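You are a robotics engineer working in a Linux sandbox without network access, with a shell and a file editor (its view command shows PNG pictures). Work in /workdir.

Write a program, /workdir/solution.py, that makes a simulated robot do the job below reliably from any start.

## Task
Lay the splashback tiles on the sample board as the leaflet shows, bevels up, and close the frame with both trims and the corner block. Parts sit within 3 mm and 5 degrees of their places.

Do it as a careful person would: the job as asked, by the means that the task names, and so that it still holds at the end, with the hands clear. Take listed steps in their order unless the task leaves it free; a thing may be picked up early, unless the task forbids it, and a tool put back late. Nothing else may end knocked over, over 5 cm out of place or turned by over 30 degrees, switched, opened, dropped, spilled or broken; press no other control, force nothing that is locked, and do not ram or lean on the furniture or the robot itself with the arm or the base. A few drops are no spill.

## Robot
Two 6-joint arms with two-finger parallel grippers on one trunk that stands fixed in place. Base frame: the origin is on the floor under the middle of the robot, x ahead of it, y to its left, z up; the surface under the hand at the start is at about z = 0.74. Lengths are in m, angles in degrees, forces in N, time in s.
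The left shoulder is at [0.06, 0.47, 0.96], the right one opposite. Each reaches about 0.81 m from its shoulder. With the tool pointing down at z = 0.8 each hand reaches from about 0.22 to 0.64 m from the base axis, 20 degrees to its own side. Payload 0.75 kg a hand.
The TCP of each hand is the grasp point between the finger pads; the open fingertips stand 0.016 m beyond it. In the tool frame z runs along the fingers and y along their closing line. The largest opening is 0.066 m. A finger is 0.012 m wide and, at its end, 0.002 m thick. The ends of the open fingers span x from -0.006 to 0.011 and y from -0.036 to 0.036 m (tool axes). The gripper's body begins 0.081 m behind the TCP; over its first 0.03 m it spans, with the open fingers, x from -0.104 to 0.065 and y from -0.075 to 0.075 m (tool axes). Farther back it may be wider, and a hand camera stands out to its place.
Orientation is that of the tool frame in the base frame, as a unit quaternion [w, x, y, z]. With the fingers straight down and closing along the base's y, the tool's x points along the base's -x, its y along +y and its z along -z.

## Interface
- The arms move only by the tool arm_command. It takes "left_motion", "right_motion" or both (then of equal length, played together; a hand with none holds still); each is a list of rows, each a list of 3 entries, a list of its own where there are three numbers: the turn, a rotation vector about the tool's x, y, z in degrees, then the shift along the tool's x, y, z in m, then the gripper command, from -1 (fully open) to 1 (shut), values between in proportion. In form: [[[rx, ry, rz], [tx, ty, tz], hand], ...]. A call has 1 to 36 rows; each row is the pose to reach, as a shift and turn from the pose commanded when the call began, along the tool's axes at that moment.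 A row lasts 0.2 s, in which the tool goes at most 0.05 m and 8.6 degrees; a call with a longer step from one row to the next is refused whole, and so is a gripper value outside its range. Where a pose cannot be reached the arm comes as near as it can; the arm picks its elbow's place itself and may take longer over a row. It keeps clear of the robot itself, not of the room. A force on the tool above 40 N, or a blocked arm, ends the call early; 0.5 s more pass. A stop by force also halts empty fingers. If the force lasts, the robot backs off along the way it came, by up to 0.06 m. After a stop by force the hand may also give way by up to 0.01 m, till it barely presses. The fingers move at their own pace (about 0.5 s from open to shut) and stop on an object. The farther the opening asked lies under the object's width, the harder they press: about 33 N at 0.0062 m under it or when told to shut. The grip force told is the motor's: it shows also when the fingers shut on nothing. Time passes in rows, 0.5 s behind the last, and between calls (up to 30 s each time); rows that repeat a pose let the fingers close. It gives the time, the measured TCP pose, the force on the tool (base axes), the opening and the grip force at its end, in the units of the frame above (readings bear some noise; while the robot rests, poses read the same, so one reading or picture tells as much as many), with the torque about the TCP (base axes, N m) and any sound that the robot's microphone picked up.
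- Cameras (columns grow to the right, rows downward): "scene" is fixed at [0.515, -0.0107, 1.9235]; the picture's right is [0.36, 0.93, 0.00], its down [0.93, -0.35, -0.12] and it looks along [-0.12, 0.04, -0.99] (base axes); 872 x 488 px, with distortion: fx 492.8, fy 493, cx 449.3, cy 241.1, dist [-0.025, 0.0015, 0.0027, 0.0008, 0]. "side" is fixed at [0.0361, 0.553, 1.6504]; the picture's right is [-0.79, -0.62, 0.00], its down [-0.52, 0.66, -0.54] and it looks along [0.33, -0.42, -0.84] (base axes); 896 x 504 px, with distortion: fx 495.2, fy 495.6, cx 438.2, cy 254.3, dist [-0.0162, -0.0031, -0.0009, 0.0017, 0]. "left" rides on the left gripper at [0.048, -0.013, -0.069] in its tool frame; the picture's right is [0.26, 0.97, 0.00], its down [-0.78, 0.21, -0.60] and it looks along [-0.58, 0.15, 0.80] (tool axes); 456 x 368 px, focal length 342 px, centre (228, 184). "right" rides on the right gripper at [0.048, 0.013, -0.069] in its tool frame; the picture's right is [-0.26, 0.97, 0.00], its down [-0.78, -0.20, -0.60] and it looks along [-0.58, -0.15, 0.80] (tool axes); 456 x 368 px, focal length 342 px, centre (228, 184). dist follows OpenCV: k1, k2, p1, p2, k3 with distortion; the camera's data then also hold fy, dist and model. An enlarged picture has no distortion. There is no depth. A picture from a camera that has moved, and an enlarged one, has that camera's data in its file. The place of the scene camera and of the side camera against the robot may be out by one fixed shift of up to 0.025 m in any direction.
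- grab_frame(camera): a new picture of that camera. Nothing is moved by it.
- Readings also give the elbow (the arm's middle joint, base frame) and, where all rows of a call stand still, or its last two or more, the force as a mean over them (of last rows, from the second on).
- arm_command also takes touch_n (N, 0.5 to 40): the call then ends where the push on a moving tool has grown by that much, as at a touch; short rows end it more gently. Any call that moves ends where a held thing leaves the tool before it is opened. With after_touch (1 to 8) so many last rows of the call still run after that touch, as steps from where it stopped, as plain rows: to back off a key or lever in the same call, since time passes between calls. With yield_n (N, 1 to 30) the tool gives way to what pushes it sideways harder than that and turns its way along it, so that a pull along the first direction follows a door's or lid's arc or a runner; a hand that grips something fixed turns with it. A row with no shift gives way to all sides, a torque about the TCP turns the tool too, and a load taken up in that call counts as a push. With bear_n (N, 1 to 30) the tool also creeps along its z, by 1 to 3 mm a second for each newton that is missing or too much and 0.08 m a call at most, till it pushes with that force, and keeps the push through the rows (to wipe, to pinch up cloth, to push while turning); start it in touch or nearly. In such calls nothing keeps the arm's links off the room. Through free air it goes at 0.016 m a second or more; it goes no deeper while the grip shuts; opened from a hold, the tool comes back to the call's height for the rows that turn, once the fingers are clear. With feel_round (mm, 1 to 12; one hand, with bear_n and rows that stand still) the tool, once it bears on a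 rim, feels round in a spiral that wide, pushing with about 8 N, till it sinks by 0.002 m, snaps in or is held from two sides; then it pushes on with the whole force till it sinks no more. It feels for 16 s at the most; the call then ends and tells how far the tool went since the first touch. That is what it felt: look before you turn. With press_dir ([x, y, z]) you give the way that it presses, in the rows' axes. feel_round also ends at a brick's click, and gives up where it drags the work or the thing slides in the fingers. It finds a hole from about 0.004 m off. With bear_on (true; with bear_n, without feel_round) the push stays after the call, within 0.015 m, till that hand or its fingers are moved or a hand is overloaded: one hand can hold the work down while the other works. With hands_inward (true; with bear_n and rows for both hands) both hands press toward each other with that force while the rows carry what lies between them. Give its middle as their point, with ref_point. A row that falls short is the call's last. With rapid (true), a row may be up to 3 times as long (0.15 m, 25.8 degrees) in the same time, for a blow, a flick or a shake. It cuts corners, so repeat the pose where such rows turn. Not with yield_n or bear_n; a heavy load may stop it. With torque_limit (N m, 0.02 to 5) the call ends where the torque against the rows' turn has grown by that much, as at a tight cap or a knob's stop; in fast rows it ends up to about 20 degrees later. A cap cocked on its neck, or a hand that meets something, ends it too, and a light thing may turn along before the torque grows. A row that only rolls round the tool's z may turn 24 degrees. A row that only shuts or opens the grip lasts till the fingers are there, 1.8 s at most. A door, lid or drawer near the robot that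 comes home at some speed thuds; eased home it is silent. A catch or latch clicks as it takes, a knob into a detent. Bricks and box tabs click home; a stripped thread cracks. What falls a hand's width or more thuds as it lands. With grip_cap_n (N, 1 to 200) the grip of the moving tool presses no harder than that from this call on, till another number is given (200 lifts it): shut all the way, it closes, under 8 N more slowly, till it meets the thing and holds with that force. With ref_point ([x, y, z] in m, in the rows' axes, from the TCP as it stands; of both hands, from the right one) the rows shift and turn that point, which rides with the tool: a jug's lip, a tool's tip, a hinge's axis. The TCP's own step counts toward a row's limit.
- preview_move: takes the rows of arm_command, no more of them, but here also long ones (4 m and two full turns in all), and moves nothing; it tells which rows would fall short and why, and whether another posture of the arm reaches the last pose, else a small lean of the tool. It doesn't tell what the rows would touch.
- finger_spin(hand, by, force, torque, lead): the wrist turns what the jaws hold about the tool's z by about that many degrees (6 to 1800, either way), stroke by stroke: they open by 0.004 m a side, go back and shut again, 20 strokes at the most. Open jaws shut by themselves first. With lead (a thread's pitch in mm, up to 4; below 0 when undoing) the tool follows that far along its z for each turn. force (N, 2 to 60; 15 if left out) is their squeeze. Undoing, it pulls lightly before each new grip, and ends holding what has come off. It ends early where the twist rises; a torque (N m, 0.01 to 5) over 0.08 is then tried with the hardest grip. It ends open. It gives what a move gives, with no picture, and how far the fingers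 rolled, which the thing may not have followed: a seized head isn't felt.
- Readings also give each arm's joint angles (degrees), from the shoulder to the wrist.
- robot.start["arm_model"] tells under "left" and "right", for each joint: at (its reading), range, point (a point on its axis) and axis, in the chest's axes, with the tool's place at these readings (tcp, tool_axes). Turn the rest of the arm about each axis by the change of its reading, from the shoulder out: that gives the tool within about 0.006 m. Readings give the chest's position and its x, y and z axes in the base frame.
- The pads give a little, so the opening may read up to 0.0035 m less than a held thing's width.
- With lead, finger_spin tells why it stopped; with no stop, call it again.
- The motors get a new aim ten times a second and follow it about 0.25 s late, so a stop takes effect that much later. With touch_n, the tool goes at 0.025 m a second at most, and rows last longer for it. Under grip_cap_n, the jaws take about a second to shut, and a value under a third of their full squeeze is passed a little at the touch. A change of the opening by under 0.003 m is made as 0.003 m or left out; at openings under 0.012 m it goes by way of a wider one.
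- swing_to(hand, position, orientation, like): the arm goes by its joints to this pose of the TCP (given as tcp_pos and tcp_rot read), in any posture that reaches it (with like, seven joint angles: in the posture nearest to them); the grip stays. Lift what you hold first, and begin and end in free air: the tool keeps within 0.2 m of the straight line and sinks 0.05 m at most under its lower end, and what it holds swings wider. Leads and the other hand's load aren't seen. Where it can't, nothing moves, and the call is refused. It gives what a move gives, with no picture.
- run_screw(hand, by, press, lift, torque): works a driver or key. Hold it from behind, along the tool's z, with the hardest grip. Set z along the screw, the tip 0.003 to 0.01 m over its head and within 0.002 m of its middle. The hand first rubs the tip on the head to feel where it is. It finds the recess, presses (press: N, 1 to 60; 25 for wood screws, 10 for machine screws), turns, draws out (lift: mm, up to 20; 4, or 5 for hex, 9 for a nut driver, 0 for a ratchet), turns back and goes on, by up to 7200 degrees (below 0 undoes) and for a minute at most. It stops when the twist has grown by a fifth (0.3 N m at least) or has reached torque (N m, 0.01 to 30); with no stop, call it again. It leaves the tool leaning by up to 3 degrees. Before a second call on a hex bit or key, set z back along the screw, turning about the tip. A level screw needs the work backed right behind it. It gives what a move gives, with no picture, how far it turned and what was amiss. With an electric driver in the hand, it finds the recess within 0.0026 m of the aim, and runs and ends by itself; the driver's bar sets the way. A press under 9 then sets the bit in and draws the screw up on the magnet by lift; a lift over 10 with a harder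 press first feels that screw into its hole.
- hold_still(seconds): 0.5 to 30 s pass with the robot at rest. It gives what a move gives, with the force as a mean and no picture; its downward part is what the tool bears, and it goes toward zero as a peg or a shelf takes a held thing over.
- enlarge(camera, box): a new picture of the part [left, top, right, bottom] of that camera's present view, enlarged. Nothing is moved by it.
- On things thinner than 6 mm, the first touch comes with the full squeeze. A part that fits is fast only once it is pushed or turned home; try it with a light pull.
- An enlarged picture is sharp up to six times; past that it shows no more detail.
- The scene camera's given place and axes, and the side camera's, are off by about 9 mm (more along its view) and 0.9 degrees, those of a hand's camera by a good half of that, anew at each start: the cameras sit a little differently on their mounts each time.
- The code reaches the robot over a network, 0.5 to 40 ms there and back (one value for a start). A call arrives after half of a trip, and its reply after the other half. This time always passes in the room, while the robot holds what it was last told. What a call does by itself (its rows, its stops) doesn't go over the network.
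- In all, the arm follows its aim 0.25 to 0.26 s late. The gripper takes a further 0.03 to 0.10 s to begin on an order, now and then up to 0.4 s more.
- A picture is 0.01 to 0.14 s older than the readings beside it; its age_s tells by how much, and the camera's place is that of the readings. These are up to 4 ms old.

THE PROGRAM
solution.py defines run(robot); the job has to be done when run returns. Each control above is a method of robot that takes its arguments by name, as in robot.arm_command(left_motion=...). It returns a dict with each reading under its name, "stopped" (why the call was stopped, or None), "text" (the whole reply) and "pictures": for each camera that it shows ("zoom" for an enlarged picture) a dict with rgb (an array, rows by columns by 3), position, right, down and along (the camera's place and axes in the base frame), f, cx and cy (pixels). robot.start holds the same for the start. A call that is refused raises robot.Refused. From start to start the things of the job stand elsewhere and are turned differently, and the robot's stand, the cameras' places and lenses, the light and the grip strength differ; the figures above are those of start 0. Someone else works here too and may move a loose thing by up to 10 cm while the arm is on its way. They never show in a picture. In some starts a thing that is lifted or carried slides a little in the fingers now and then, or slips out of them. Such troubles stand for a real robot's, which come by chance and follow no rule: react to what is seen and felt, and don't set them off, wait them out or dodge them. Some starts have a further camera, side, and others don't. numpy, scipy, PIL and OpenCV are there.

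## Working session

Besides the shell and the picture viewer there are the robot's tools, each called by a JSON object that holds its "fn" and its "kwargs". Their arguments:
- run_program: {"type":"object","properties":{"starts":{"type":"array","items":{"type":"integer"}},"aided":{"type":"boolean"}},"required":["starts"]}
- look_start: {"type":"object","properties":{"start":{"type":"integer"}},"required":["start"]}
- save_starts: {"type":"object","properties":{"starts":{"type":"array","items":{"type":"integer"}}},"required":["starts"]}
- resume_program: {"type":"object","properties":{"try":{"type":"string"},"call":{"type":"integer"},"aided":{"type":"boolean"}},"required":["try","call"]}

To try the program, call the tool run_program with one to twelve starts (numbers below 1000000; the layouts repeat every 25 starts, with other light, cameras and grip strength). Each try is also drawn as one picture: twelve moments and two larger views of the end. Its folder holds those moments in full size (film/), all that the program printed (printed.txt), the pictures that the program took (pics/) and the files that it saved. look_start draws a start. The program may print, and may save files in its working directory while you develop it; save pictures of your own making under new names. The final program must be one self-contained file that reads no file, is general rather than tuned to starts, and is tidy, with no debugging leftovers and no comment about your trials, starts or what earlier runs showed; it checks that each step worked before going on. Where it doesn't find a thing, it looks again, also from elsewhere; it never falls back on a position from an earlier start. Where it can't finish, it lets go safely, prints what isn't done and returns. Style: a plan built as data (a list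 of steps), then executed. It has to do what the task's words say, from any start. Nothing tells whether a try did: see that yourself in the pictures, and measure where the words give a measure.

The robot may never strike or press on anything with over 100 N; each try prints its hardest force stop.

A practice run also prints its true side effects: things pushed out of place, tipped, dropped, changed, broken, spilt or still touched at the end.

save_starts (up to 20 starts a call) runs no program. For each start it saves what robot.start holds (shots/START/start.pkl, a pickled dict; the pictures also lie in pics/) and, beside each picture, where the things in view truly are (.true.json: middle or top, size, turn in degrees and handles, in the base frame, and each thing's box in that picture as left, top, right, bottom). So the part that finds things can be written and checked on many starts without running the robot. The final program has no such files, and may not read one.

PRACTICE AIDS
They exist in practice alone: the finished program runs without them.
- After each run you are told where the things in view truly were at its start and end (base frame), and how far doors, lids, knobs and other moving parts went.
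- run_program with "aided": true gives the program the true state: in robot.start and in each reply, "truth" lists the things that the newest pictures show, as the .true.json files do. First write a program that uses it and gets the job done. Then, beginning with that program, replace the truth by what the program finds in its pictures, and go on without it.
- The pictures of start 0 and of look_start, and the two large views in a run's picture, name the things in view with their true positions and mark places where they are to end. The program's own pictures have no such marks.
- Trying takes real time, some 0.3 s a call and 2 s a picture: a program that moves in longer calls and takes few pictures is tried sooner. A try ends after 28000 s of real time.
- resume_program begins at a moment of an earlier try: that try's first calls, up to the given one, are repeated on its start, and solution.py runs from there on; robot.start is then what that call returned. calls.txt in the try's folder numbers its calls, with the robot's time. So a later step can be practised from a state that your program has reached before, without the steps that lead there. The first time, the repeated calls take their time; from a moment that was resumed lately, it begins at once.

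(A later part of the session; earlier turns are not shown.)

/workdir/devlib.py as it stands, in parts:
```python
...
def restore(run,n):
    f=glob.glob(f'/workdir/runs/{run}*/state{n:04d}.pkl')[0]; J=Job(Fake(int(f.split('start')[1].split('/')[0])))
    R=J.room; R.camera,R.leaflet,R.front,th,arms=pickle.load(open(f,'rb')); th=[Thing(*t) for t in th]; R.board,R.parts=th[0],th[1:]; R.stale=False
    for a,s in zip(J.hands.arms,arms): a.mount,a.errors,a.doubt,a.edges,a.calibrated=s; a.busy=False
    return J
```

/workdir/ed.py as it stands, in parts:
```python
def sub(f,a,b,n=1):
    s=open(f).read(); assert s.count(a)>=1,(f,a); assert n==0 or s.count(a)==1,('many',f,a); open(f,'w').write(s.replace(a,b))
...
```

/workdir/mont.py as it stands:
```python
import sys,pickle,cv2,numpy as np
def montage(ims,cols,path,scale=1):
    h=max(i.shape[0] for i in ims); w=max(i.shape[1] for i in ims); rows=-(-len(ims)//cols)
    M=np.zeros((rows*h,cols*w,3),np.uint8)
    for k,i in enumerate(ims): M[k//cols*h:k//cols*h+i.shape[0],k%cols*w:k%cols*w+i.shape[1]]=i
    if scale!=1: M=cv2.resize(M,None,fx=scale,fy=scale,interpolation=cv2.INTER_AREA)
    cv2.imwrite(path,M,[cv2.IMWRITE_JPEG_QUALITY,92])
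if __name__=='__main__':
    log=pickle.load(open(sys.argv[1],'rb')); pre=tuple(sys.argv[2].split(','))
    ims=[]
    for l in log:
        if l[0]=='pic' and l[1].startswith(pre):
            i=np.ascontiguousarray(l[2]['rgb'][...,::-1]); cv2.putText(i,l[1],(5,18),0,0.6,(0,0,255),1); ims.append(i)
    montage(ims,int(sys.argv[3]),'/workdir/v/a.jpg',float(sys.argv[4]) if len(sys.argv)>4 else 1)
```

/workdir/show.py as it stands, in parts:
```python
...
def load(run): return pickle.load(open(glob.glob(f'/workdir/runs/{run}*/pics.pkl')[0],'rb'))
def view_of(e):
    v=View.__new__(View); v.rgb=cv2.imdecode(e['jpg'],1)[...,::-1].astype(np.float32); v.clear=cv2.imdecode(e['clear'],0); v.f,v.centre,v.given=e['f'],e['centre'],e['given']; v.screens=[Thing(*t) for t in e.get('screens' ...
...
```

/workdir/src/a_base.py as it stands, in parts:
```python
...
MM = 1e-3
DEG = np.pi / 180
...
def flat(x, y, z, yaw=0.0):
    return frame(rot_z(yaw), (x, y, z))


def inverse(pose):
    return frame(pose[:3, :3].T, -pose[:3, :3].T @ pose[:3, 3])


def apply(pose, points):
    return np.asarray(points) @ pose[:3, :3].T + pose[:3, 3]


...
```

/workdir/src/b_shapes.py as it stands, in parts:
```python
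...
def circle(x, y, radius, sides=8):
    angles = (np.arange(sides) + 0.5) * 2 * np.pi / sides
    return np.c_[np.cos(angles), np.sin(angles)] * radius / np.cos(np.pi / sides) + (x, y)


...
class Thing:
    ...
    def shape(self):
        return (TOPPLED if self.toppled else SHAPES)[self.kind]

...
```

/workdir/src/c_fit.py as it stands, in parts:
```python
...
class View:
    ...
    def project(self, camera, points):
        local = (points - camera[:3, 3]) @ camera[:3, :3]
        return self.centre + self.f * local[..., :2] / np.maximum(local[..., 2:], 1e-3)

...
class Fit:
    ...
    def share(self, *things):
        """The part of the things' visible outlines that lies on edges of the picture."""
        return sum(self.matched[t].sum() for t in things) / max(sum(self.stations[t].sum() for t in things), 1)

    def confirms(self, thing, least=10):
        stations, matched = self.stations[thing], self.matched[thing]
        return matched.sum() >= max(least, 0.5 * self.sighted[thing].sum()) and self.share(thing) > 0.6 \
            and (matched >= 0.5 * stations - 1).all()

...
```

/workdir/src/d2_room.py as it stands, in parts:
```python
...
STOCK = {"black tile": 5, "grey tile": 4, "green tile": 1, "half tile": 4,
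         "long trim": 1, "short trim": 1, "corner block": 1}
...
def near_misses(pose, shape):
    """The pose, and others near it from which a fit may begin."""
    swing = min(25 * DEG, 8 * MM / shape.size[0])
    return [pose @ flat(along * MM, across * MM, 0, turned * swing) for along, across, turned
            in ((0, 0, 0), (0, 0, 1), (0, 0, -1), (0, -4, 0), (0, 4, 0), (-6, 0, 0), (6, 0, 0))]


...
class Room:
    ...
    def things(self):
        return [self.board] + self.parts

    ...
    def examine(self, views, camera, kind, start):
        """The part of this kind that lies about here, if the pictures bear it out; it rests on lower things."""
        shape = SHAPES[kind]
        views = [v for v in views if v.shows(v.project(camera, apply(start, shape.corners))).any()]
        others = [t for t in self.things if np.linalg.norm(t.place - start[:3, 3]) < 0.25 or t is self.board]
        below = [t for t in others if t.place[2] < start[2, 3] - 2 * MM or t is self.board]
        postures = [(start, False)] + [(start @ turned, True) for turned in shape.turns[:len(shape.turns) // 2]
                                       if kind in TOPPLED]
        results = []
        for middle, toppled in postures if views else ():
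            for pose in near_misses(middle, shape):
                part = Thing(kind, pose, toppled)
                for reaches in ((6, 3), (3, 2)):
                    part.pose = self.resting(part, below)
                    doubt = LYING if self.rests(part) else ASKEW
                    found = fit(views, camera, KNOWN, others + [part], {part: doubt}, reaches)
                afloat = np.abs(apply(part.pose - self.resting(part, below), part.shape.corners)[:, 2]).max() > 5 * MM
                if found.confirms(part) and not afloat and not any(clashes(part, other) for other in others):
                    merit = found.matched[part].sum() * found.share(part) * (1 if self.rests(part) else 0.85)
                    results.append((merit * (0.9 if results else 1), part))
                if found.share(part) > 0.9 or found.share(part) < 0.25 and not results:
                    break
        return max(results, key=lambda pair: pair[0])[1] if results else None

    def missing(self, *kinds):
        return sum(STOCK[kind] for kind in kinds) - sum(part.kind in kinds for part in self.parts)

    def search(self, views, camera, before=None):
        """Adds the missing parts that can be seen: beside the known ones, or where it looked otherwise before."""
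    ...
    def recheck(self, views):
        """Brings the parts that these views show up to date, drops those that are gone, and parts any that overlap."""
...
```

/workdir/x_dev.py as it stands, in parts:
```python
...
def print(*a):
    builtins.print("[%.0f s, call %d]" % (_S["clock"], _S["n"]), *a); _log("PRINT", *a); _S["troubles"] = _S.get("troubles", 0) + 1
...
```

```bash
cd /workdir && cat src/j_job.py; cat x_dev.py x_exp.py x_drop.py
```

```text
# ---------------------------------------------------------------- the plan

PITCH = 49.5 * MM
# Tiles are aimed a little toward the fixed trims, which leaves the loose trims room.
SNUG = np.array([1.2, 0.7]) * MM
# (cost, height) at which to let go on the pins: low, unless the fingers would meet the tiles.
PIN_DROPS = [(0, 3.5 * MM), (1.3, 5 * MM), (2.6, 6.5 * MM), (4, 8 * MM)]


@dataclass(frozen=True)
class Slot:
    """A part's place in the board's frame."""
    kind: str
    x: float
    y: float
    yaw: float
    where: str

    def __str__(self):
        return f"the {self.kind} {self.where}"


@dataclass(frozen=True)
class Step:
    action: str
    slots: tuple = ()
    aside: float = 0.0


def tile_row(number, *kinds):
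    """The slots of a row, from left to right; rows count from the far trim."""
    slots, left = [], 3 * PITCH - SPAN / 2
    for kind in kinds:
        length = PITCH if kind == "half tile" else 2 * PITCH
        slots.append(Slot(kind, (2.5 - number) * PITCH - DEPTH / 2, left - length / 2, 90 * DEG,
                          f"in row {number}, place {len(slots) + 1}"))
        left -= length
    return tuple(slots)


ROWS = (tile_row(1, "black tile", "black tile", "black tile"),
        tile_row(2, "half tile", "grey tile", "grey tile", "half tile"),
        tile_row(3, "black tile", "green tile", "black tile"),
        tile_row(4, "half tile", "grey tile", "grey tile", "half tile"))
FRAME = (Slot("corner block", NEAR_LINE, RIGHT_LINE, 0.0, "on the corner pin"),
         Slot("long trim", NEAR_LINE, -SPAN / 2, 90 * DEG, "on the near pins"),
         Slot("short trim", -DEPTH / 2, RIGHT_LINE, 0.0, "on the right pins"))
SLOTS = sum(ROWS, ()) + FRAME

# The pins leave no room to bring the last row's right half tile in last: it goes in early and a
# little aside, and the check of the row pushes it home.
PLAN = [Step("prepare"),
        *(step for row in ROWS[:3] for step in (*(Step("lay", (slot,)) for slot in row), Step("check", row))),
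        Step("lay", ROWS[3][:1]),
        Step("lay", ROWS[3][3:], aside=-3.7 * MM),
        Step("lay", ROWS[3][1:2]),
        Step("lay", ROWS[3][2:3]),
        Step("check", sum(ROWS, ())),
        *(Step("pin", (slot,)) for slot in FRAME),
        Step("check", SLOTS)]


# ---------------------------------------------------------------- doing it

class Job:
    """Each action works from what the room is known to hold, so it can be begun again after trouble."""

    def __init__(self, robot):
        self.room = Room(robot)
        self.hands = Hands(robot, self.room)
        self.planner = self.hands.planner
        self.mishaps = (Trouble, robot.Refused)

    def place(self, slot, offset=(0, 0)):
        return self.room.board.pose @ flat(slot.x + offset[0], slot.y + offset[1], SLAB, slot.yaw)

    def misfit(self, part, pose):
        """How far each corner lies from where this pose would have it, in the board's axes."""
        pose = min((pose @ turned for turned in part.shape.turns), key=lambda p: -p[:3, 0] @ part.pose[:3, 0])
        return (apply(part.pose, part.shape.corners) - apply(pose, part.shape.corners)) @ self.room.board.pose[:3, :3]

    def fills(self, part, slot, tolerance):
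        misfit = self.misfit(part, self.place(slot))
        return part.kind == slot.kind and np.linalg.norm(misfit.mean(0)) < tolerance and np.abs(misfit).max() < 7 * MM

    def unfinished(self, slots):
        return [slot for slot in slots if not any(self.fills(part, slot, 3 * MM) for part in self.room.parts)]

    def survey(self, part=None):
        """Takes the arms out of the way and looks at the whole table, or at a part and, if it is there, the board."""
        for arm in self.hands.arms:
            self.hands.park(arm)
        if part is None:
            return self.room.survey()
        points = apply(part.pose, part.shape.corners)
        if self.room.support(part.place) > TABLE_Z:
            return self.room.survey(np.vstack([points, [self.place(slot)[:3, 3] for slot in SLOTS]]))
        return self.room.survey(np.vstack([points - 0.03, points + 0.03]))

    def settled(self, part, besides=None):
        return any(self.fills(part, slot, 6 * MM) for slot in SLOTS if slot != besides)

    def aside(self, part):
        return self.room.rests(part) and self.room.support(part.place) == TABLE_Z

    def candidates(self, slot):
        """The parts that are free to go into the slot; one that lies on the board or on another comes alone."""
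        def free():
            return [part for part in self.room.parts if part.kind == slot.kind and not self.settled(part, slot)]

        if self.room.stale or not free():
            self.survey()
            if self.room.missing(*STOCK):
                self.hands.scout()
        if not free():
            raise Trouble(f"no {slot.kind} is seen")
        parts = sorted(free(), key=lambda part: (self.aside(part), np.linalg.norm(part.place - self.place(slot)[:3, 3])))
        return parts if self.aside(parts[0]) else parts[:1]

    def clearing(self, wanted):
        """A carry that takes a stray part, other than the wanted ones, to a free place on the table."""
        for part in self.room.parts:
            if not (part in wanted or self.aside(part) or self.settled(part)):
                spots = (spot for spot in self.planner.free_spots(part) if spot.pose[2, 3] == TABLE_Z)
                carry = self.planner.carry([part], list(itertools.islice(spots, 60)))
                if carry:
                    return carry
        return None

    def fetch(self, parts, spots):
        """Carries one of the parts on its way, else clears that way, else drags one to where it can be taken."""
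        carry = self.planner.carry(parts, spots) or self.clearing(parts)
        if carry:
            self.hands.carry(carry)
            return self.survey(carry.part)
        strokes = {part: self.planner.drag(part, spots) for part in parts}
        stroke = cheapest(filter(None, strokes.values()))
        if stroke is None:
            raise Trouble(f"no {parts[0].kind} can be reached")
        part = next(part for part in parts if strokes[part] is stroke)
        self.hands.inspect(stroke.arm, part, stroke.start[:3, :3])
        stroke = self.planner.drag(part, spots) or stroke
        self.hands.bear_on(stroke)
        part.pose = shifted(part.pose, stroke.shift)
        return self.survey(part)

    def prepare(self, step):
        self.survey()
        for arm in self.hands.arms[::-1]:
            self.hands.calibrate(arm)

    def lay(self, step):
        """Brings a tile near its slot and pushes it home; tells whether anything had to be moved."""
        slot, = step.slots
        goal, nudges = self.place(slot, SNUG + (0, step.aside)), 0
        for moves in range(20):
            tile, *_ = tiles = self.candidates(slot)
            misfit = self.misfit(tile, goal) / MM
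            off = np.abs(misfit.mean(0)[:2])
            near = np.abs(misfit).max() < 4.5 and self.room.rests(tile)
            if near and (nudges == 4 or (misfit[:, :2] > (-1.6, -1.1)).all() and misfit[:, 1].max() < 1.7):
                return moves > 0
            push = self.planner.push(tile, goal, 0.4 * MM * nudges) if off.min() < 15 and off.max() < 115 else None
            if push:
                self.hands.push(tile, *push)
                self.survey(tile)
                nudges += near
            elif near:
                return moves > 0
            else:
                self.fetch(tiles, self.planner.staging(tile, goal))
        raise Trouble(f"{slot} does not go home")

    def press(self, part, along, draw=0.0):
        """Bears on a part near this place along it, and draws it so far that way; tells how high it stays."""
        contacts = [(1 - share, share * along) for share in (0.85, 0.6, 0.3, 0)]
        stroke = self.planner.press(part, contacts, part.pose[:3, 0] * np.sign(along) * draw)
        if stroke is None:
            raise Trouble(f"the {part.kind} cannot be pressed")
        height = self.hands.bear_on(stroke)
        if height < -4 * MM:
            raise Trouble(f"the {part.kind} is not under the fingers")
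        return height

    def set_up(self, part):
        """Tips a toppled part back on to its face, or else brings it to where there is room for that."""
        flick = self.planner.flick(part)
        if flick:
            self.hands.push(part, *flick)
            part.toppled = False
            return self.survey(part)
        spots = (spot for spot in self.planner.free_spots(part, FLICK_ROOM + 10 * MM) if spot.pose[2, 3] == TABLE_Z)
        return self.fetch([part], list(itertools.islice(spots, 60)))

    def pin(self, step):
        """Sets a trim or the block on its pins and presses it down, which tells whether it is seated."""
        slot, = step.slots
        for _ in range(10):
            part, = self.candidates(slot)
            if part.toppled:
                self.set_up(part)
                continue
            if np.abs(self.misfit(part, self.place(slot))).max() > 2.5 * MM:
                self.fetch([part], [Spot(cost, self.place(slot), drop) for cost, drop in PIN_DROPS])
                continue
            holes = part.shape.holes
            heights = [self.press(part, hole) for hole in holes]
            if np.ptp(heights) > 3 * MM:
                # One end rests on its neighbour, and drops when it is drawn off that.
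                self.press(part, holes[np.argmin(heights)], 4 * MM)
                heights = [self.press(part, hole) for hole in holes]
            if max(heights) < 2.2 * MM:
                return True
            part.pose = shifted(part.pose, UP * max(np.mean(heights), 3 * MM))
        raise Trouble(f"{slot} does not go down")

    def check(self, step):
        """Looks at the whole table from above, and puts right what is amiss in these slots."""
        for _ in range(3):
            self.survey()
            amiss = [self.lay(Step("lay", (slot,))) for slot in step.slots if slot not in FRAME]
            amiss += [self.pin(Step("pin", (slot,))) for slot in self.unfinished(step.slots) if slot in FRAME]
            if not any(amiss):
                break

    def let_go(self):
        """Sets down whatever is still held, and takes the hands away."""
        self.room.stale = True
        for arm in self.hands.arms:
            for _ in range(3):
                try:
                    if arm.busy and arm.calibrated:
                        self.hands.withdraw(arm)
                        self.hands.put_aside(arm)
                    self.hands.park(arm)
                except self.mishaps as mishap:
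                    print(f"While letting go: {mishap}.")

    def do(self, step):
        """Does a step, beginning it again from a new look after trouble; tells whether that worked."""
        for attempt in range(9):
            try:
                if attempt == 4:
                    self.prepare(step)
                getattr(self, step.action)(step)
                return True
            except self.mishaps as mishap:
                print(f"Trouble: {mishap}.")
                self.let_go()
        return False


def run(robot):
    job = Job(robot)
    for step in PLAN:
        if not job.do(step) and step.action != "check":
            break
    job.let_go()
    left = job.unfinished(SLOTS) if job.room.board else SLOTS
    print("Not done: " + "; ".join(map(str, left)) + "." if left else "All tiles are laid and the frame is closed.")


# ======== development logging (not part of the final program)
import pickle, time, traceback, builtins
_MAXCALLS, _MAXTROUBLES = 1800, 8
_T = open("trace.txt", "w"); _D = [0]; _PICS = []; _S = {"clock": 0.0, "truth": [], "n": 0}
np.set_printoptions(precision=1, suppress=True, linewidth=200)
def _log(*a):
    _T.write("%6.1f %4d " % (_S["clock"], _S["n"]) + "  " * _D[0] + " ".join(str(x) for x in a) + "\n"); _T.flush()
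def print(*a):
    builtins.print("[%.0f s, call %d]" % (_S["clock"], _S["n"]), *a); _log("PRINT", *a); _S["troubles"] = _S.get("troubles", 0) + 1
class _Robot:
    def __init__(s, r): s.r = r; s.start = r.start; s.Refused = r.Refused; _S["truth"] = r.start.get("truth", [])
    def __getattr__(s, name):
        def call(**k):
            _S["n"] += 1
            if _S["n"] > _MAXCALLS or _S.get("troubles", 0) > _MAXTROUBLES: raise KeyError("dev abort")
            r = getattr(s.r, name)(**k)
            _S["clock"] = r.get("clock", _S["clock"])
            if r.get("truth"): _S["truth"] = r["truth"]
            if name in ("arm_command", "swing_to"):
                odd = [l for l in r["text"].split("\n") if ":" not in l[:22] or l.startswith(("sound", "stopped", "note"))]
                odd = [l for l in odd if l.strip() and not l.startswith(("left_", "right_", "chest", "clock", "left joints allow", "right joints allow"))]
                if odd: _log("TEXT", odd)
            return r
        return call
def _board(pose):
    b = inverse(_J.room.board.pose) @ pose
    return "b(%.1f %.1f %.1f | %.1f %.1f %.1f)" % (*(b[:3, 3] / MM), *(Rotation.from_matrix(b[:3, :3]).as_euler("xyz") / DEG))
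def _slotmiss(part):
    best = min(((_J.misfit(part, _J.place(s)), s) for s in SLOTS if s.kind == part.kind), key=lambda p: np.abs(p[0]).max())
    return "slot%s max %.1f" % (best[0].mean(0) / MM, np.abs(best[0]).max() / MM) if np.abs(best[0]).max() < 0.12 else ""
def _wrap(cls, name, before=None, after=None):
    old = getattr(cls, name)
    def new(self, *a, **k):
        if before: _log(name.upper(), before(self, *a, **k))
        _D[0] += 1
        try: r = old(self, *a, **k)
        except Trouble as t:
            _log("!! trouble in", name, t); raise
        finally: _D[0] -= 1
        if after:
            t = after(self, r, *a, **k)
            if not (isinstance(t, str) and t == "-"): _log(name + ":", t)
        return r
    setattr(cls, name, new)
def _tilt(p): return "tilt %.0f" % np.degrees(np.arccos(min(1, -p[2, 2])))
def _miss(arm, pose): return "miss %s rot %s F %s" % ((apply(arm.tool, TIP) - apply(pose, TIP)) / MM, difference(arm.tool, pose)[3:] / DEG, np.array(arm.reply[arm.side + "_contact_force"]))
def _overlay(view, camera, things):
    im = np.ascontiguousarray(view.rgb[..., ::-1]).astype(np.uint8); raw = cv2.imencode(".jpg", im, [1, 93])[1]
    return raw, view.clear.copy() if view.clear.size < 2e5 else None
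_FITS = []
_fit = fit
def fit(views, camera, covariance, things, doubts, *a, **k):
    before = [(t.kind, t.pose.copy(), t.toppled) for t in things]
    f = _fit(views, camera, covariance, things, doubts, *a, **k)
    _FITS.append((views, camera, covariance, before, [(t.kind, t.pose.copy(), t.toppled) for t in things], f, things)); del _FITS[:-12]
    return f
def _keep(tag, entry):
    views, camera, covariance, before, after, f, things = entry
    for v in views[:12]:
        _PICS.append(dict(screens=[(t.kind, t.pose) for t in v.screens], extra=_S.get("extra"), tag=tag, n=_S["n"], jpg=cv2.imencode(".jpg", v.rgb[..., ::-1].astype(np.uint8), [1, 95])[1], clear=cv2.imencode(".png", v.clear)[1], f=v.f, centre=v.centre, given=v.given,
                          camera0=camera, covariance=covariance, camera=f.camera, before=before, after=after))
_look = Hands.look
def look(self, arm, part=None, guesses=(), rough=False):
    _FITS.clear(); tool = arm.tool; ok = "raised"; _S["extra"] = (arm.mount, arm.width, arm.side)
    try:
        ok = _look(self, arm, part, guesses, rough); return ok
    finally:
        if _FITS:
            e = max(_FITS, key=lambda e: e[5].matched[e[6][-1]].sum()); f, things = e[5], e[6]
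            _keep("look %s %s" % (arm.side, ok), e if ok is True else _FITS[0])
            d = difference(arm.tool, tool)
            _log("look#%d" % (len(_PICS) - 1), ok, "fits", len(_FITS), "share %.2f of %d" % (f.share(*things), sum(v.sum() for v in f.stations.values())), "tool moved", (apply(arm.tool, TIP) - apply(tool, TIP)) / MM, d[3:] / DEG,
                 *([part.kind, f.matched[things[-1]], f.stations[things[-1]], "vs guess", difference(part.pose, guesses[0][0]) / np.r_[[MM] * 3, [DEG] * 3], _board(part.pose), _slotmiss(part)] if part else []),
                 "refuted", [t.kind for t in things if f.refutes(t)] or "")
Hands.look = look
_wrap(Job, "do", lambda s, step: (step.action, [str(x) for x in step.slots][:1]))
_wrap(Job, "let_go", lambda s: "")
_wrap(Hands, "carry", lambda s, p: "%s %s %s cost %.1f %s off %.0f spots %d" % (p.arm.side, p.part.kind, p.part.place / MM, p.cost, _tilt(p.grip), apply(p.grip, TIP)[0] / MM, len(p.spots)))
_wrap(Hands, "take", lambda s, a, p, g: "", lambda s, r, a, p, g: "width %.1f %s" % (a.width / MM, _miss(a, p.pose @ g)))
_wrap(Hands, "put", lambda s, a, sp: "")
_wrap(Hands, "push", lambda s, t, st, ah, ex: "%s %s shift %s %s cost %.1f expect %s" % (st.arm.side, t.kind, st.shift / MM, _tilt(st.start), st.cost, _slotmiss(Thing(t.kind, ex))))
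_wrap(Hands, "bear_on", lambda s, st: "%s at %s shift %s %s" % (st.arm.side, st.start[:3, 3] / MM, st.shift / MM, _tilt(st.start)), lambda s, r, st: "height %.1f" % (r / MM))
_wrap(Hands, "calibrate", lambda s, a: a.side, lambda s, r, a: "errors %s %s" % (a.errors[:6] / DEG, a.errors[6:9] / MM))
_wrap(Hands, "park", None)
_wrap(Arm, "glide", None, lambda s, r, pose, *a, **k: _miss(s, pose))
_settle = Arm.settle
def settle(self, miss, tol, tries):
    n = _S["n"]; m = miss(self.tool); _settle(self, miss, tol, tries); _log("settle x%d" % (_S["n"] - n), m[:4] / MM, "->", miss(self.tool)[:4] / MM)
Arm.settle = settle
_wrap(Arm, "descend", None, lambda s, r, pose: _miss(s, pose))
_wrap(Hands, "thread", None, lambda s, r, a, pose, drop: "drop %.1f %s" % (drop / MM, r))
_wrap(Hands, "set_down", None, lambda s, r, a, pose: r)
_wrap(Arm, "set_fingers", None, lambda s, r, o: "asked %.1f width %.1f force %s" % (o / MM, s.width / MM, s.reply[s.side + "_gripper_force"]))
def _laid(s):
    out = []
    for k, slot in enumerate(SLOTS):
        for p in s.parts:
            m = _J.misfit(p, _J.place(slot)) / MM
            if p.kind == slot.kind and np.abs(m.mean(0)).max() < 20:
                out.append("%d:%.1f,%.1f" % (k, *m.mean(0)[:2]) + ("/%.1f" % (wrap(yaw_of(p.pose) - yaw_of(_J.place(slot)), p.shape.period) / DEG)))
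    return " ".join(out)
def _surveyed(s, r, *a):
    _FITS and _PICS.extend(dict(tag="survey", n=_S["n"], jpg=cv2.imencode(".jpg", v.rgb[..., ::-1].astype(np.uint8), [1, 95])[1], clear=cv2.imencode(".png", v.clear)[1], f=v.f, centre=v.centre, given=v.given,
                 camera0=s.camera, camera=s.camera, before=None, after=[(t.kind, t.pose.copy(), t.toppled) for t in s.things]) for v in r)
    pickle.dump((s.camera, s.leaflet, s.front, [(t.kind, t.pose, t.toppled) for t in s.things], [(a.mount, a.errors, a.doubt, a.edges, a.calibrated) for a in _J.hands.arms]), open("state%04d.pkl" % _S["n"], "wb"))
    return "pics to #%d; %d parts, missing %s; laid: %s" % (len(_PICS) - 1, len(s.parts), [k for k in STOCK if s.missing(k)], _laid(s)) + "".join(" %s:%s" % (p.kind.split()[0] + "-TOPPLED" * p.toppled, _board(p.pose).replace(" ", "_")) for p in s.parts if p.toppled or not s.rests(p))
_wrap(Room, "survey", None, _surveyed)
_find_hole = find_hole
def find_hole(v, camera, pose):
    r = _find_hole(v, camera, pose)
    _PICS.append(dict(tag="hole", n=_S["n"], jpg=cv2.imencode(".jpg", v.rgb[..., ::-1].astype(np.uint8), [1, 95])[1], clear=cv2.imencode(".png", v.clear)[1], f=v.f, centre=v.centre, given=v.given,
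                 camera0=camera, camera=camera, before=None, after=[(t.kind, t.pose.copy(), t.toppled) for t in _J.room.things]))
    _log("hole#%d" % (len(_PICS) - 1), None if r is None else r / MM); return r
_wrap(Room, "refine", None, lambda s, r, p: _slotmiss(p))
def _held(s): return (_slotmiss(Thing(s.load.kind, s.tool @ inverse(s.grip))) + " " + _board(s.tool @ inverse(s.grip)) + " F %s" % np.array(s.reply[s.side + "_contact_force"])) if s.load else ""
_wrap(Arm, "follow", None, lambda s, r, *a, **k: _held(s) if s.load and len(s.load.shape.holes) else "-")
_wrap(Arm, "rock", lambda s, f, sp: _held(s), lambda s, r, f, sp: _held(s))
_read = Arm.read
def read(self, reply): _read(self, reply); self.reply = reply
Arm.read = read
_wrap(Hands, "scout", lambda s: "", lambda s, r: [k for k in STOCK if s.room.missing(k)])
_Job = Job
def Job(robot):
    global _J
    _J = _Job(robot); return _J
_run = run
def run(robot):
    t0 = time.process_time()
    try: _run(_Robot(robot))
    except Exception:
        builtins.print(traceback.format_exc()[-700:] if 'dev abort' not in traceback.format_exc() else 'dev abort')
    finally:
        pickle.dump(_PICS, open("pics.pkl", "wb")); builtins.print("cpu %.0f s" % (time.process_time() - t0))
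# dev: releases the long trim off target, to see how the pin step copes
PLAN = [PLAN[0], *PLAN[-4:-1]]
PIN_DROPS = [(0, 6.5 * MM)]
_MAXTROUBLES = 14
_thread0 = Hands.thread
_OFF = {"long trim": [(1.8, 0), (0, 3.5)], "short trim": [(3.5, 0)], "corner block": [(4, 0)]}
def thread(self, arm, pose, drop):
    if not _OFF[arm.load.kind]: return _thread0(self, arm, pose, drop)
    x, y = _OFF[arm.load.kind].pop(0)
    if arm.load.kind == "long trim": x *= np.sign(pose[1, 0])
    ok = _thread0(self, arm, pose @ flat(x * MM, y * MM, 0), drop); _log("EXP released off target", x, y, ok, "slot")
    arm.glide(arm.tool, free=False); arm.load.pose = arm.tool @ inverse(arm.grip)
    return True
Hands.thread = thread
# dev: lets the load fall on some carries
_rng = np.random.default_rng(1); _DROP = dict(n=0, armed=False, done=set())
_MAXTROUBLES = 40
_put2 = Hands.put
def put(self, arm, spots):
    _DROP["n"] += 1
    part = arm.load
    _DROP["armed"] = (len(part.shape.holes) and part.kind not in _DROP["done"]) or (_DROP["n"] > 4 and _DROP["n"] % 3 == 0 and not len(part.shape.holes))
    if _DROP["armed"]: _DROP["done"].add(part.kind)
    return _put2(self, arm, spots)
Hands.put = put
_follow2 = Arm.follow
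def follow(self, path, opening=None, free=True):
    if _DROP["armed"] and self.load:
        _DROP["armed"] = False
        k = max(int(len(path) * _rng.uniform(0.62, 0.92)), 2); shut = self.opening
        _follow2(self, path[:k]); _log("DROP", self.load.kind, _board(self.tool @ inverse(self.grip)))
        _follow2(self, path[k:k + 3] or path[-1:], min(shut + 22 * MM, OPEN)); self.set_fingers(shut)
        raise Trouble("dropped for a test")
    return _follow2(self, path, opening, free)
Arm.follow = follow
```

```bash
cd /workdir && cat t37.py devlib.py ed.py && ls runs | tail -12 && cat t23.py simall.sh
```

```text
from show import *
import time
for run,a,b in (('026_start101',64,73),('026_start101',73,98),('026_start37',None,83),('026_start37',83,111),('026_start102',None,63),('026_start102',63,79),('026_start102',79,105)):
    L=load(run); ns=sorted(int(f[-8:-4]) for f in glob.glob(f'runs/{run}*/state*.pkl')); a=max(n for n in ns if n<b)
    J=restore(run,a); views=[view_of(e) for e in L if e['tag']=='survey' and e['n']==b]; t=time.time()
    J.room.recheck(views)
    if J.room.missing(*STOCK): J.room.search(views,J.room.camera)
    for p in J.room.parts:
        if p.kind=='corner block':
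            bb=inverse(J.room.board.pose)@p.pose; fl=p.toppled and J.planner.flick(p)
            print(run,b,p.toppled,bb[:3,3]/MM,Rotation.from_matrix(bb[:3,:3]).as_euler('xyz')/DEG,fl and (fl[0].cost,fl[0].arm.side,fl[1]),'%.1f s'%(time.time()-t))
import glob,pickle,json,os
for _f in sorted(glob.glob('/workdir/src/*.py')): exec(compile(open(_f).read(),_f,'exec'))
np.set_printoptions(precision=2,suppress=True,linewidth=170)
from mont import montage
def overlay(view,camera,things,reach=3,scale=1):
    im=np.ascontiguousarray(view.rgb[...,::-1]).astype(np.uint8)
    im[view.clear==0]=im[view.clear==0]//2+np.uint8([60,0,60])
    im=cv2.resize(im,None,fx=scale,fy=scale,interpolation=cv2.INTER_CUBIC)
    e=find_edges(view,camera,things,reach)
    if len(e.owner)==0: return im
    poses=np.array([t.pose for t in things]); P=np.einsum('nij,nj->ni',poses[e.owner,:3,:3],e.local)+poses[e.owner,:3,3]
    px=view.project(camera,P); miss=((px-e.pixel)*e.normal).sum(1)
    for p,m,w in zip(px,miss,e.weight):
        c=(0,255,0) if (w>0.15 and abs(m)<1.2) else (0,0,255)
        cv2.circle(im,tuple(np.int32(np.round(((p+0.5)*scale-0.5)*16)).tolist()),14,c,-1,cv2.LINE_AA,4)
    return im
def truth(s):
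    th={}
    for f in glob.glob(f'/workdir/shots/{s%25}/pics/*.true.json'):
        for t in json.load(open(f))['things']: th[(t['name'],tuple(t['centre']))]=t
    return list(th.values())
class Fake:
    class Refused(Exception): pass
    def __init__(s,n): s.start=pickle.load(open(f'/workdir/shots/{n%25}/start.pkl','rb'))
def restore(run,n):
    f=glob.glob(f'/workdir/runs/{run}*/state{n:04d}.pkl')[0]; J=Job(Fake(int(f.split('start')[1].split('/')[0])))
    R=J.room; R.camera,R.leaflet,R.front,th,arms=pickle.load(open(f,'rb')); th=[Thing(*t) for t in th]; R.board,R.parts=th[0],th[1:]; R.stale=False
    for a,s in zip(J.hands.arms,arms): a.mount,a.errors,a.doubt,a.edges,a.calibrated=s; a.busy=False
    return J
def sub(f,a,b,n=1):
    s=open(f).read(); assert s.count(a)>=1,(f,a); assert n==0 or s.count(a)==1,('many',f,a); open(f,'w').write(s.replace(a,b))
def between(f,a,b,new):
    s=open(f).read(); i=s.index(a); j=s.index(b,i) if b else len(s); open(f,'w').write(s[:i]+new+s[j:])
A,B,C,D1,R,E,K,G,P,H,J=['/workdir/src/'+n+'.py' for n in 'a_base b_shapes c_fit d1_find d2_room e_fingers f_kin g_arm h_plan i_hands j_job'.split()]
024_start101
024_start102
024_start109
024_start110
024_start116
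024_start37
025_start101
025_start102
025_start37
026_start101
026_start102
026_start37
from devlib import *
import sys,time
rng=np.random.default_rng(0)
V=len(sys.argv)>1 and sys.argv[1]=='v'
S={}
def note(k,v=1): S[k]=S.get(k,0)+v
def follow(self,path,opening=None,free=True):
    path=np.array(path); note('calls'); note('rows',len(path))
    over=np.maximum(JOINT_LOW-path,path-JOINT_HIGH).max(0)/DEG
    if over.max()>1.0: S.setdefault('over',[]).append((int(over.argmax()),round(over.max(),1)))
    if opening is not None: self.opening=opening; self.width=opening
    if J.room.leaflet is not None and len(path):
        G=lambda q:min(J.room.headroom(apply(self.tool_at(q),J.hands.outline(self))),plate_gap(self,q,J.hands.outline(self))); h=min(G(q) for q in path); S['head']=min(S.get('head',999),round(h*1e3))
        if h<2*MM and V:
            import traceback
            print('   !! head',round(h*1e3),self.side,[f.name for f in traceback.extract_stack()[-6:-1]],'load',self.load and self.load.kind,'from',self.tool[:3,3].round(3),'to',self.tool_at(path[-1])[:3,3].round(3),'ends',[round(1e3*G(q)) for q in (self.q,path[-1])])
    self.q=np.clip(path[-1],JOINT_LOW-DEG,JOINT_HIGH+0.6*DEG); self.aim=self.q
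Arm.follow=follow; Arm.settle=lambda *a,**k:None
def fingers(self,o): self.opening=o; self.width=o+9*MM if self.load is None and o<self.width else o; note('calls')
Arm.set_fingers=fingers
def swing(self,q): self.q=self.aim=q; note('calls')
Arm.swing=swing
def look(self,arm,part=None,guesses=(),rough=False):
    note('looks')
    if part:
        part.pose=guesses[0][0].copy()
        c=arm.tool@arm.mount; l=apply(inverse(c),part.place); px=342*l[:2]/l[2]
        if part is not arm.load and (abs(px[0])>170 or abs(px[1])>150): S.setdefault('offview',[]).append((part.kind,px.round().tolist()))
    return True
Hands.look=look; Room.refine=lambda *a:None; Hands.picture=lambda *a:None
fit_mount=lambda shots,m:(m,1.0)
import devlib; devlib.fit_mount=fit_mount
class NoFit:
    def refutes(s,p): return False
devlib.fit=lambda *a,**k:NoFit(); Hands.glance=lambda *a:(None,(None,None,None)); Arm.rock=lambda *a:None; Arm.nudge=lambda *a:None
def survey(self,points=None): self.stale=False; note('surveys' if points is None else 'views')
Room.survey=survey
_carry,_push,_bear,_put=Hands.carry,Hands.push,Hands.bear_on,Hands.put
def tiltof(R): return round(np.degrees(np.arccos(min(1,-R[2,2]))))
def carry(self,plan):
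    note('relay' if len(plan.spots)==1 and not plan.spots[0].drop else 'carry'); p0=plan.part.place.copy(); _carry(self,plan)
    if not plan.spots[0].drop: plan.part.pose=plan.part.pose@flat(*rng.normal(0,0.7*MM,2),0,rng.normal(0,0.5*DEG))
    S['maxcost']=max(S.get('maxcost',0),round(float(plan.cost),1))
    if V: print('  carry',plan.arm.side,plan.part.kind,(p0[:2]*1e3).round(),'->',(apply(inverse(J.room.board.pose),plan.part.place)[:2]*1e3).round(1),'cost %.1f'%plan.cost,'tilt',tiltof(plan.grip),'off',round(apply(plan.grip,TIP)[0]*1e3))
def push(self,tile,stroke,ahead,expected):
    note('push'); _push(self,tile,stroke,ahead,expected); tile.pose=tile.pose@flat(*rng.normal(0,0.3*MM,2),0,rng.normal(0,0.2*DEG))
    S['pushcost']=max(S.get('pushcost',0),round(float(stroke.cost),1))
    if V: print('    push',stroke.arm.side,(stroke.shift[:2]*1e3).round(1),'cost %.1f'%stroke.cost,'tilt',tiltof(stroke.start),'lean %.2f flat %.2f'%(stroke.start[:3,2]@ahead,stroke.start[:3,0]@ahead))
def bear(self,stroke):
    r=_bear(self,stroke)
    if np.abs(stroke.shift[:2]).max()>0:
        note('drag'); p=min(J.room.parts,key=lambda t:t.shape.solids[0].depth(apply(inverse(t.pose),apply(stroke.start,TIP)))*-1)
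        if V: print('  drag',p.kind,p.place[:2].round(3),stroke.shift.round(3),tiltof(stroke.start))
    return r
Hands.carry,Hands.push,Hands.bear_on=carry,push,bear
for s in [int(a) for a in sys.argv[1+V:]] or range(25):
    S.clear(); J=Job(Fake(s)); leaf,th=pickle.load(open(f'v/room{s}.pkl','rb')); th=[Thing(*t) for t in th]
    if s==16: th[-1].pose=flat(0.4,-0.55,TABLE_Z)
    R=J.room; R.leaflet,R.board,R.parts=leaf,th[0],th[1:]; R.front=min(apply(t.pose,t.shape.corners)[:,0].min() for t in th)
    t0=time.time(); ok=all(J.do(st) for st in PLAN); J.let_go()
    print(s,R.board.place[:2].round(2),ok,len(J.unfinished(SLOTS)),'t %.0f'%(time.time()-t0),S,flush=True)
(timeout 570 python3 t23.py $1 0 1 2 3 4 5 6 7 8 9 10 11 12 > v/sim_a.txt 2>&1 &) ; timeout 570 python3 t23.py $1 13 14 15 16 17 18 19 20 21 22 23 24 > v/sim_b.txt 2>&1; while pgrep -f t23.py >/dev/null; do sleep 2; done
```

```bash
cd /workdir && cat show.py t36.py; cat > t38.py <<'EOF'
from show import *
import devlib
run,b='026_start37',83
L=load(run); ns=sorted(int(f[-8:-4]) for f in glob.glob(f'runs/{run}*/state*.pkl')); a=max(n for n in ns if n<b)
J=restore(run,a); views=[view_of(e) for e in L if e['tag']=='survey' and e['n']==b]
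_fit=devlib.fit
def fit2(views,camera,cov,things,doubts,reaches,*a):
    f=_fit(views,camera,cov,things,doubts,reaches,*a); p=things[-1]
    if reaches==(3,2) and p.kind=='corner block':
        bb=inverse(J.room.board.pose)@p.pose
        print(p.toppled,bb[:3,3]/MM,Rotation.from_matrix(bb[:3,:3]).as_euler('xyz')/DEG,f.matched[p],f.stations[p],f.sighted[p],'%.2f'%f.share(p),f.confirms(p))
    return f
devlib.fit=fit2
J.room.recheck(views)
if J.room.missing(*STOCK): print('search'); J.room.search(views,J.room.camera)
print([i for i,e in enumerate(L) if e['tag']=='survey' and e['n']==b])
EOF
python3 t38.py
```

```text
# python3 show.py rundir i j k ...  -> v/a.jpg  (overlay of logged looks; suffix b = before fit, r = raw)
from devlib import *
import sys
def load(run): return pickle.load(open(glob.glob(f'/workdir/runs/{run}*/pics.pkl')[0],'rb'))
def view_of(e):
    v=View.__new__(View); v.rgb=cv2.imdecode(e['jpg'],1)[...,::-1].astype(np.float32); v.clear=cv2.imdecode(e['clear'],0); v.f,v.centre,v.given=e['f'],e['centre'],e['given']; v.screens=[Thing(*t) for t in e.get('screens',[])]; return v
def wire(v,camera,things,sc,box):
    x0,y0,x1,y1=box
    im=cv2.resize(np.ascontiguousarray(v.rgb[y0:y1,x0:x1,::-1]).astype(np.uint8),None,fx=sc,fy=sc,interpolation=cv2.INTER_CUBIC)
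    for k,t in enumerate(things):
        for s in t.shape.solids:
            for j in (1,2):
                P=s.points[:,j]
                if np.isnan(P).any(): continue
                for p in v.project(camera,apply(t.pose,P)):
                    cv2.circle(im,tuple(np.int32(np.round(((p-(x0,y0)+0.5)*sc-0.5)*16)).tolist()),18,[(0,255,255),(0,255,0),(0,0,255),(255,255,0),(255,0,255)][k%5],-1,cv2.LINE_AA,4)
    return im
if __name__=='__main__':
    L=load(sys.argv[1]); ims=[]
    for a in sys.argv[2:]:
        e=L[int(a.rstrip('br'))]; v=view_of(e); b=a.endswith('b')
        sc=(1.5 if len(sys.argv)<7 else 1) if v.rgb.shape[1]<500 else 0.8
        if a.endswith('r'): im=cv2.resize(v.rgb[...,::-1].astype(np.uint8),None,fx=sc,fy=sc,interpolation=cv2.INTER_CUBIC)
        else: im=overlay(v,e['camera0' if b else 'camera'],[Thing(*t) for t in e['before' if b else 'after']],2,sc)
        cv2.putText(im,a+' '+e['tag'],(4,16),0,0.55,(0,255,255),1); ims.append(im)
    h=max(i.shape[0] for i in ims); w=max(i.shape[1] for i in ims); c=min(len(ims),max(1,1400//w))
    ims=[np.pad(i,((0,h-i.shape[0]),(0,w-i.shape[1]),(0,0))) for i in ims]; ims+=[ims[0]*0]*(-len(ims)%c)
    cv2.imwrite('v/a.jpg',np.vstack([np.hstack(ims[k:k+c]) for k in range(0,len(ims),c)]),[1,88])
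# crops round a board point in logged pictures: t36.py RUN:idx:x:y ...  (board mm)
from show import *
import sys
ims=[]
for a in sys.argv[1:]:
    run,i,x,y=a.split(':'); L=load(run)
    for e in [L[int(i)]] if i[0]!='s' else [e for e in L if e['tag']=='survey' and e['n']==int(i[1:])]:
        v=view_of(e); P=apply(e['after'][0][1],(float(x)*MM,float(y)*MM,0.018)); p=v.project(e['camera'],P).astype(int); r=50
        if (p>0).all() and (p<v.clear.shape[::-1]).all():
            ims.append(cv2.resize(np.pad(v.rgb[...,::-1].astype(np.uint8),((200,200),(200,200),(0,0)))[p[1]+200-r:p[1]+200+r,p[0]+200-r:p[0]+200+r],(260,260),interpolation=cv2.INTER_CUBIC)); cv2.putText(ims[-1],run[4:]+' '+i,(4,16),0,0.5,(0,255,255),1); break
ims+=[ims[0]*0]*(-len(ims)%4); cv2.imwrite('v/a.jpg',np.vstack([np.hstack(ims[k:k+4]) for k in range(0,len(ims),4)]),[1,90])
False [-202.95 -307.19   17.04] [-3.33 45.65 -4.59] [20. 17.] [24. 30.] [24. 32.] 0.69 True
False [-203.21 -304.03   17.6 ] [-0.95 47.93 23.59] [ 4. 11.] [24. 32.] [24. 32.] 0.27 False
False [-201.45 -304.76   18.25] [-40.05  18.31 -34.64] [ 8. 10.] [24. 32.] [24. 32.] 0.32 False
False [-203.05 -307.31   17.18] [-3.4  51.76 -5.09] [20. 15.] [24. 28.] [24. 32.] 0.67 True
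False [-202.   -303.75   18.89] [-35.17  26.53   0.69] [ 4. 13.] [24. 32.] [24. 32.] 0.30 False
False [-202.99 -307.41   17.25] [-4.13 46.77 -4.5 ] [20. 17.] [24. 30.] [24. 32.] 0.69 True
False [-196.07 -307.19   11.6 ] [ 0.   -0.   -0.95] [20. 10.] [24. 28.] [24. 32.] 0.58 False
True [-202.47 -304.77   22.39] [21.85 20.68 -4.77] [14.  7.] [20. 16.] [20. 16.] 0.58 False
True [-203.43 -308.16   18.72] [61.03  0.28 36.78] [10.  4.] [20. 16.] [20. 16.] 0.39 False
True [-201.24 -304.09   17.71] [-55.16   0.6  -39.56] [4. 4.] [20. 16.] [20. 16.] 0.22 False
True [-204.71 -307.55   19.63] [61.87  0.17 -3.9 ] [4. 0.] [20. 16.] [20. 16.] 0.11 False
True [-204.47 -305.6    23.45] [-1.13  7.51 -7.71] [10.  4.] [20. 16.] [20. 16.] 0.39 False
True [-205.14 -306.06   19.71] [-2.47 60.2  -2.43] [10. 10.] [20. 14.] [20. 16.] 0.59 False
True [-196.33 -306.14   11.6 ] [-0.   -0.   -1.07] [10.  9.] [20. 15.] [20. 16.] 0.54 False
True [-203.47 -305.61   22.09] [24.54  0.27 87.86] [10. 16.] [20. 16.] [20. 16.] 0.72 True
True [-203.03 -307.07   22.48] [ 27.25  -5.96 103.62] [8. 8.] [20. 16.] [20. 16.] 0.44 False
True [-202.95 -304.67   19.74] [64.95 -0.1  65.64] [14.  7.] [20. 16.] [20. 16.] 0.58 False
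True [-199.79 -306.92   11.6 ] [-0.  -0.  89.2] [ 4. 12.] [20. 16.] [20. 16.] 0.44 False
True [-204.61 -306.86   19.21] [65.3   3.11 87.61] [16. 16.] [17. 16.] [20. 16.] 0.97 True
search
[27, 28, 29, 30, 31, 32, 33, 34, 35, 36, 37, 38]
```

```bash
cd /workdir && cat > t39.py <<'EOF'
from show import *
L=load('026_start37'); ims=[]
for e in L[27:39]:
    v=view_of(e); P=apply(e['after'][0][1],(-203*MM,-306*MM,0.018)); p=v.project(e['camera'],P).astype(int); r=30
    if (p>0).all() and (p<v.clear.shape[::-1]).all():
        ims.append(cv2.resize(np.pad(v.rgb[...,::-1].astype(np.uint8),((200,200),(200,200),(0,0)))[p[1]+200-r:p[1]+200+r,p[0]+200-r:p[0]+200+r],(400,400),interpolation=cv2.INTER_CUBIC))
        for q,c in (((-207,-305.8,11.6),(0,0,255)),((-207,-305.8,23.6),(0,255,0)),((-190,-305.8,11.6),(255,0,0))):
            u=(v.project(e['camera'],apply(e['after'][0][1],np.array(q)*MM))-p+r+0.5)*400/60
            cv2.circle(ims[-1],tuple(np.int32(u).tolist()),3,c,-1)
cv2.imwrite('v/a.jpg',np.hstack(ims))
EOF
python3 t39.py
```

```text
(no output)
```

View /workdir/v/a.jpg

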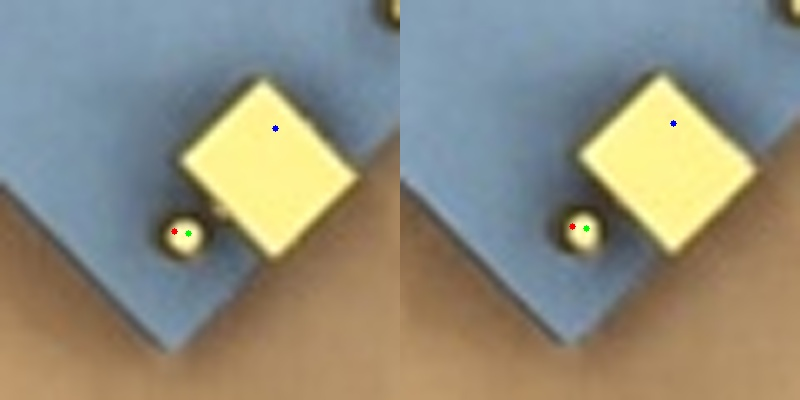

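```bash
cd /workdir && python3 - <<'EOF'
from ed import *
sub(R,'''    return [pose @ flat(along * MM, across * MM, 0, turned * swing) for along, across, turned
            in ((0, 0, 0), (0, 0, 1), (0, 0, -1), (0, -4, 0), (0, 4, 0), (-6, 0, 0), (6, 0, 0))]''',
'''    misses = [(0, 0, 0), (0, 0, 1), (0, 0, -1), (0, -4, 0), (0, 4, 0), (-6, 0, 0), (6, 0, 0)]
    misses += [(0, -13, 0), (0, 13, 0), (-13, 0, 0), (13, 0, 0)] if shape.holes else []
    return [pose @ flat(along * MM, across * MM, 0, turned * swing) for along, across, turned in misses]''')
sub(R,'''                if found.share(part) > 0.9 or found.share(part) < 0.25 and not results:''',
'''                if found.share(part) > 0.9 and not afloat or found.share(part) < 0.25 and not results:''')
EOF
python3 t37.py; python3 t23.py 0 20 2>&1 | cut -c1-250
```

```text
026_start101 73 True [-185.62 -308.47   11.6 ] [ 0.    0.   74.13] None 10.1 s
026_start101 98 True [-199.32 -170.9    11.6 ] [ 0.    0.   90.06] (np.float64(0.2459186294293451), 'right', array([1., 0., 0.])) 8.1 s
026_start37 83 True [-195.09 -306.98   11.6 ] [ 0.   -0.   89.64] None 9.1 s
026_start37 111 True [-132.61 -181.56   11.6 ] [  0.    -0.   120.83] (np.float64(0.2187846931305193), 'left', array([-0.85, -0.52,  0.  ])) 8.3 s
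026_start102 63 False [ -89.06 -498.42   -0.01] [ 0.   -0.   58.17] False 0.1 s
026_start102 79 True [-203.17 -306.13   19.4 ] [63.6   2.48 89.2 ] None 4.3 s
026_start102 105 False [-188.11 -102.27   11.6 ] [ 0.   -0.    1.45] False 5.0 s
Trouble: the corner block is not under the fingers.
Trouble: the corner block is not under the fingers.
Trouble: the corner block is not under the fingers.
Trouble: the corner block is not under the fingers.
Trouble: the corner block is not under the fingers.
Trouble: the corner block is not under the fingers.
Trouble: the corner block is not under the fingers.
Trouble: the corner block is not under the fingers.
Trouble: the corner block is not under the fingers.
0 [0.61 0.1 ] False 2 t 55 {'calls': 449, 'surveys': 14, 'rows': 3444, 'head': 8, 'looks': 83, 'carry': 15, 'maxcost': 3.6, 'views': 35, 'push': 18, 'pushcost': 1.3, 'relay': 2}
Trouble: the corner block is not under the fingers.
Trouble: the corner block is not under the fingers.
Trouble: the corner block is not under the fingers.
Trouble: the corner block is not under the fingers.
Trouble: the corner block is not under the fingers.
Trouble: the corner block is not under the fingers.
Trouble: the corner block is not under the fingers.
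Trouble: the corner block is not under the fingers.
Trouble: the corner block is not under the fingers.
20 [0.57 0.35] False 2 t 58 {'calls': 423, 'surveys': 14, 'rows': 3213, 'head': 10, 'looks': 80, 'carry': 15, 'maxcost': 3.9, 'views': 32, 'push': 15, 'pushcost': 0.7, 'relay': 2}
```

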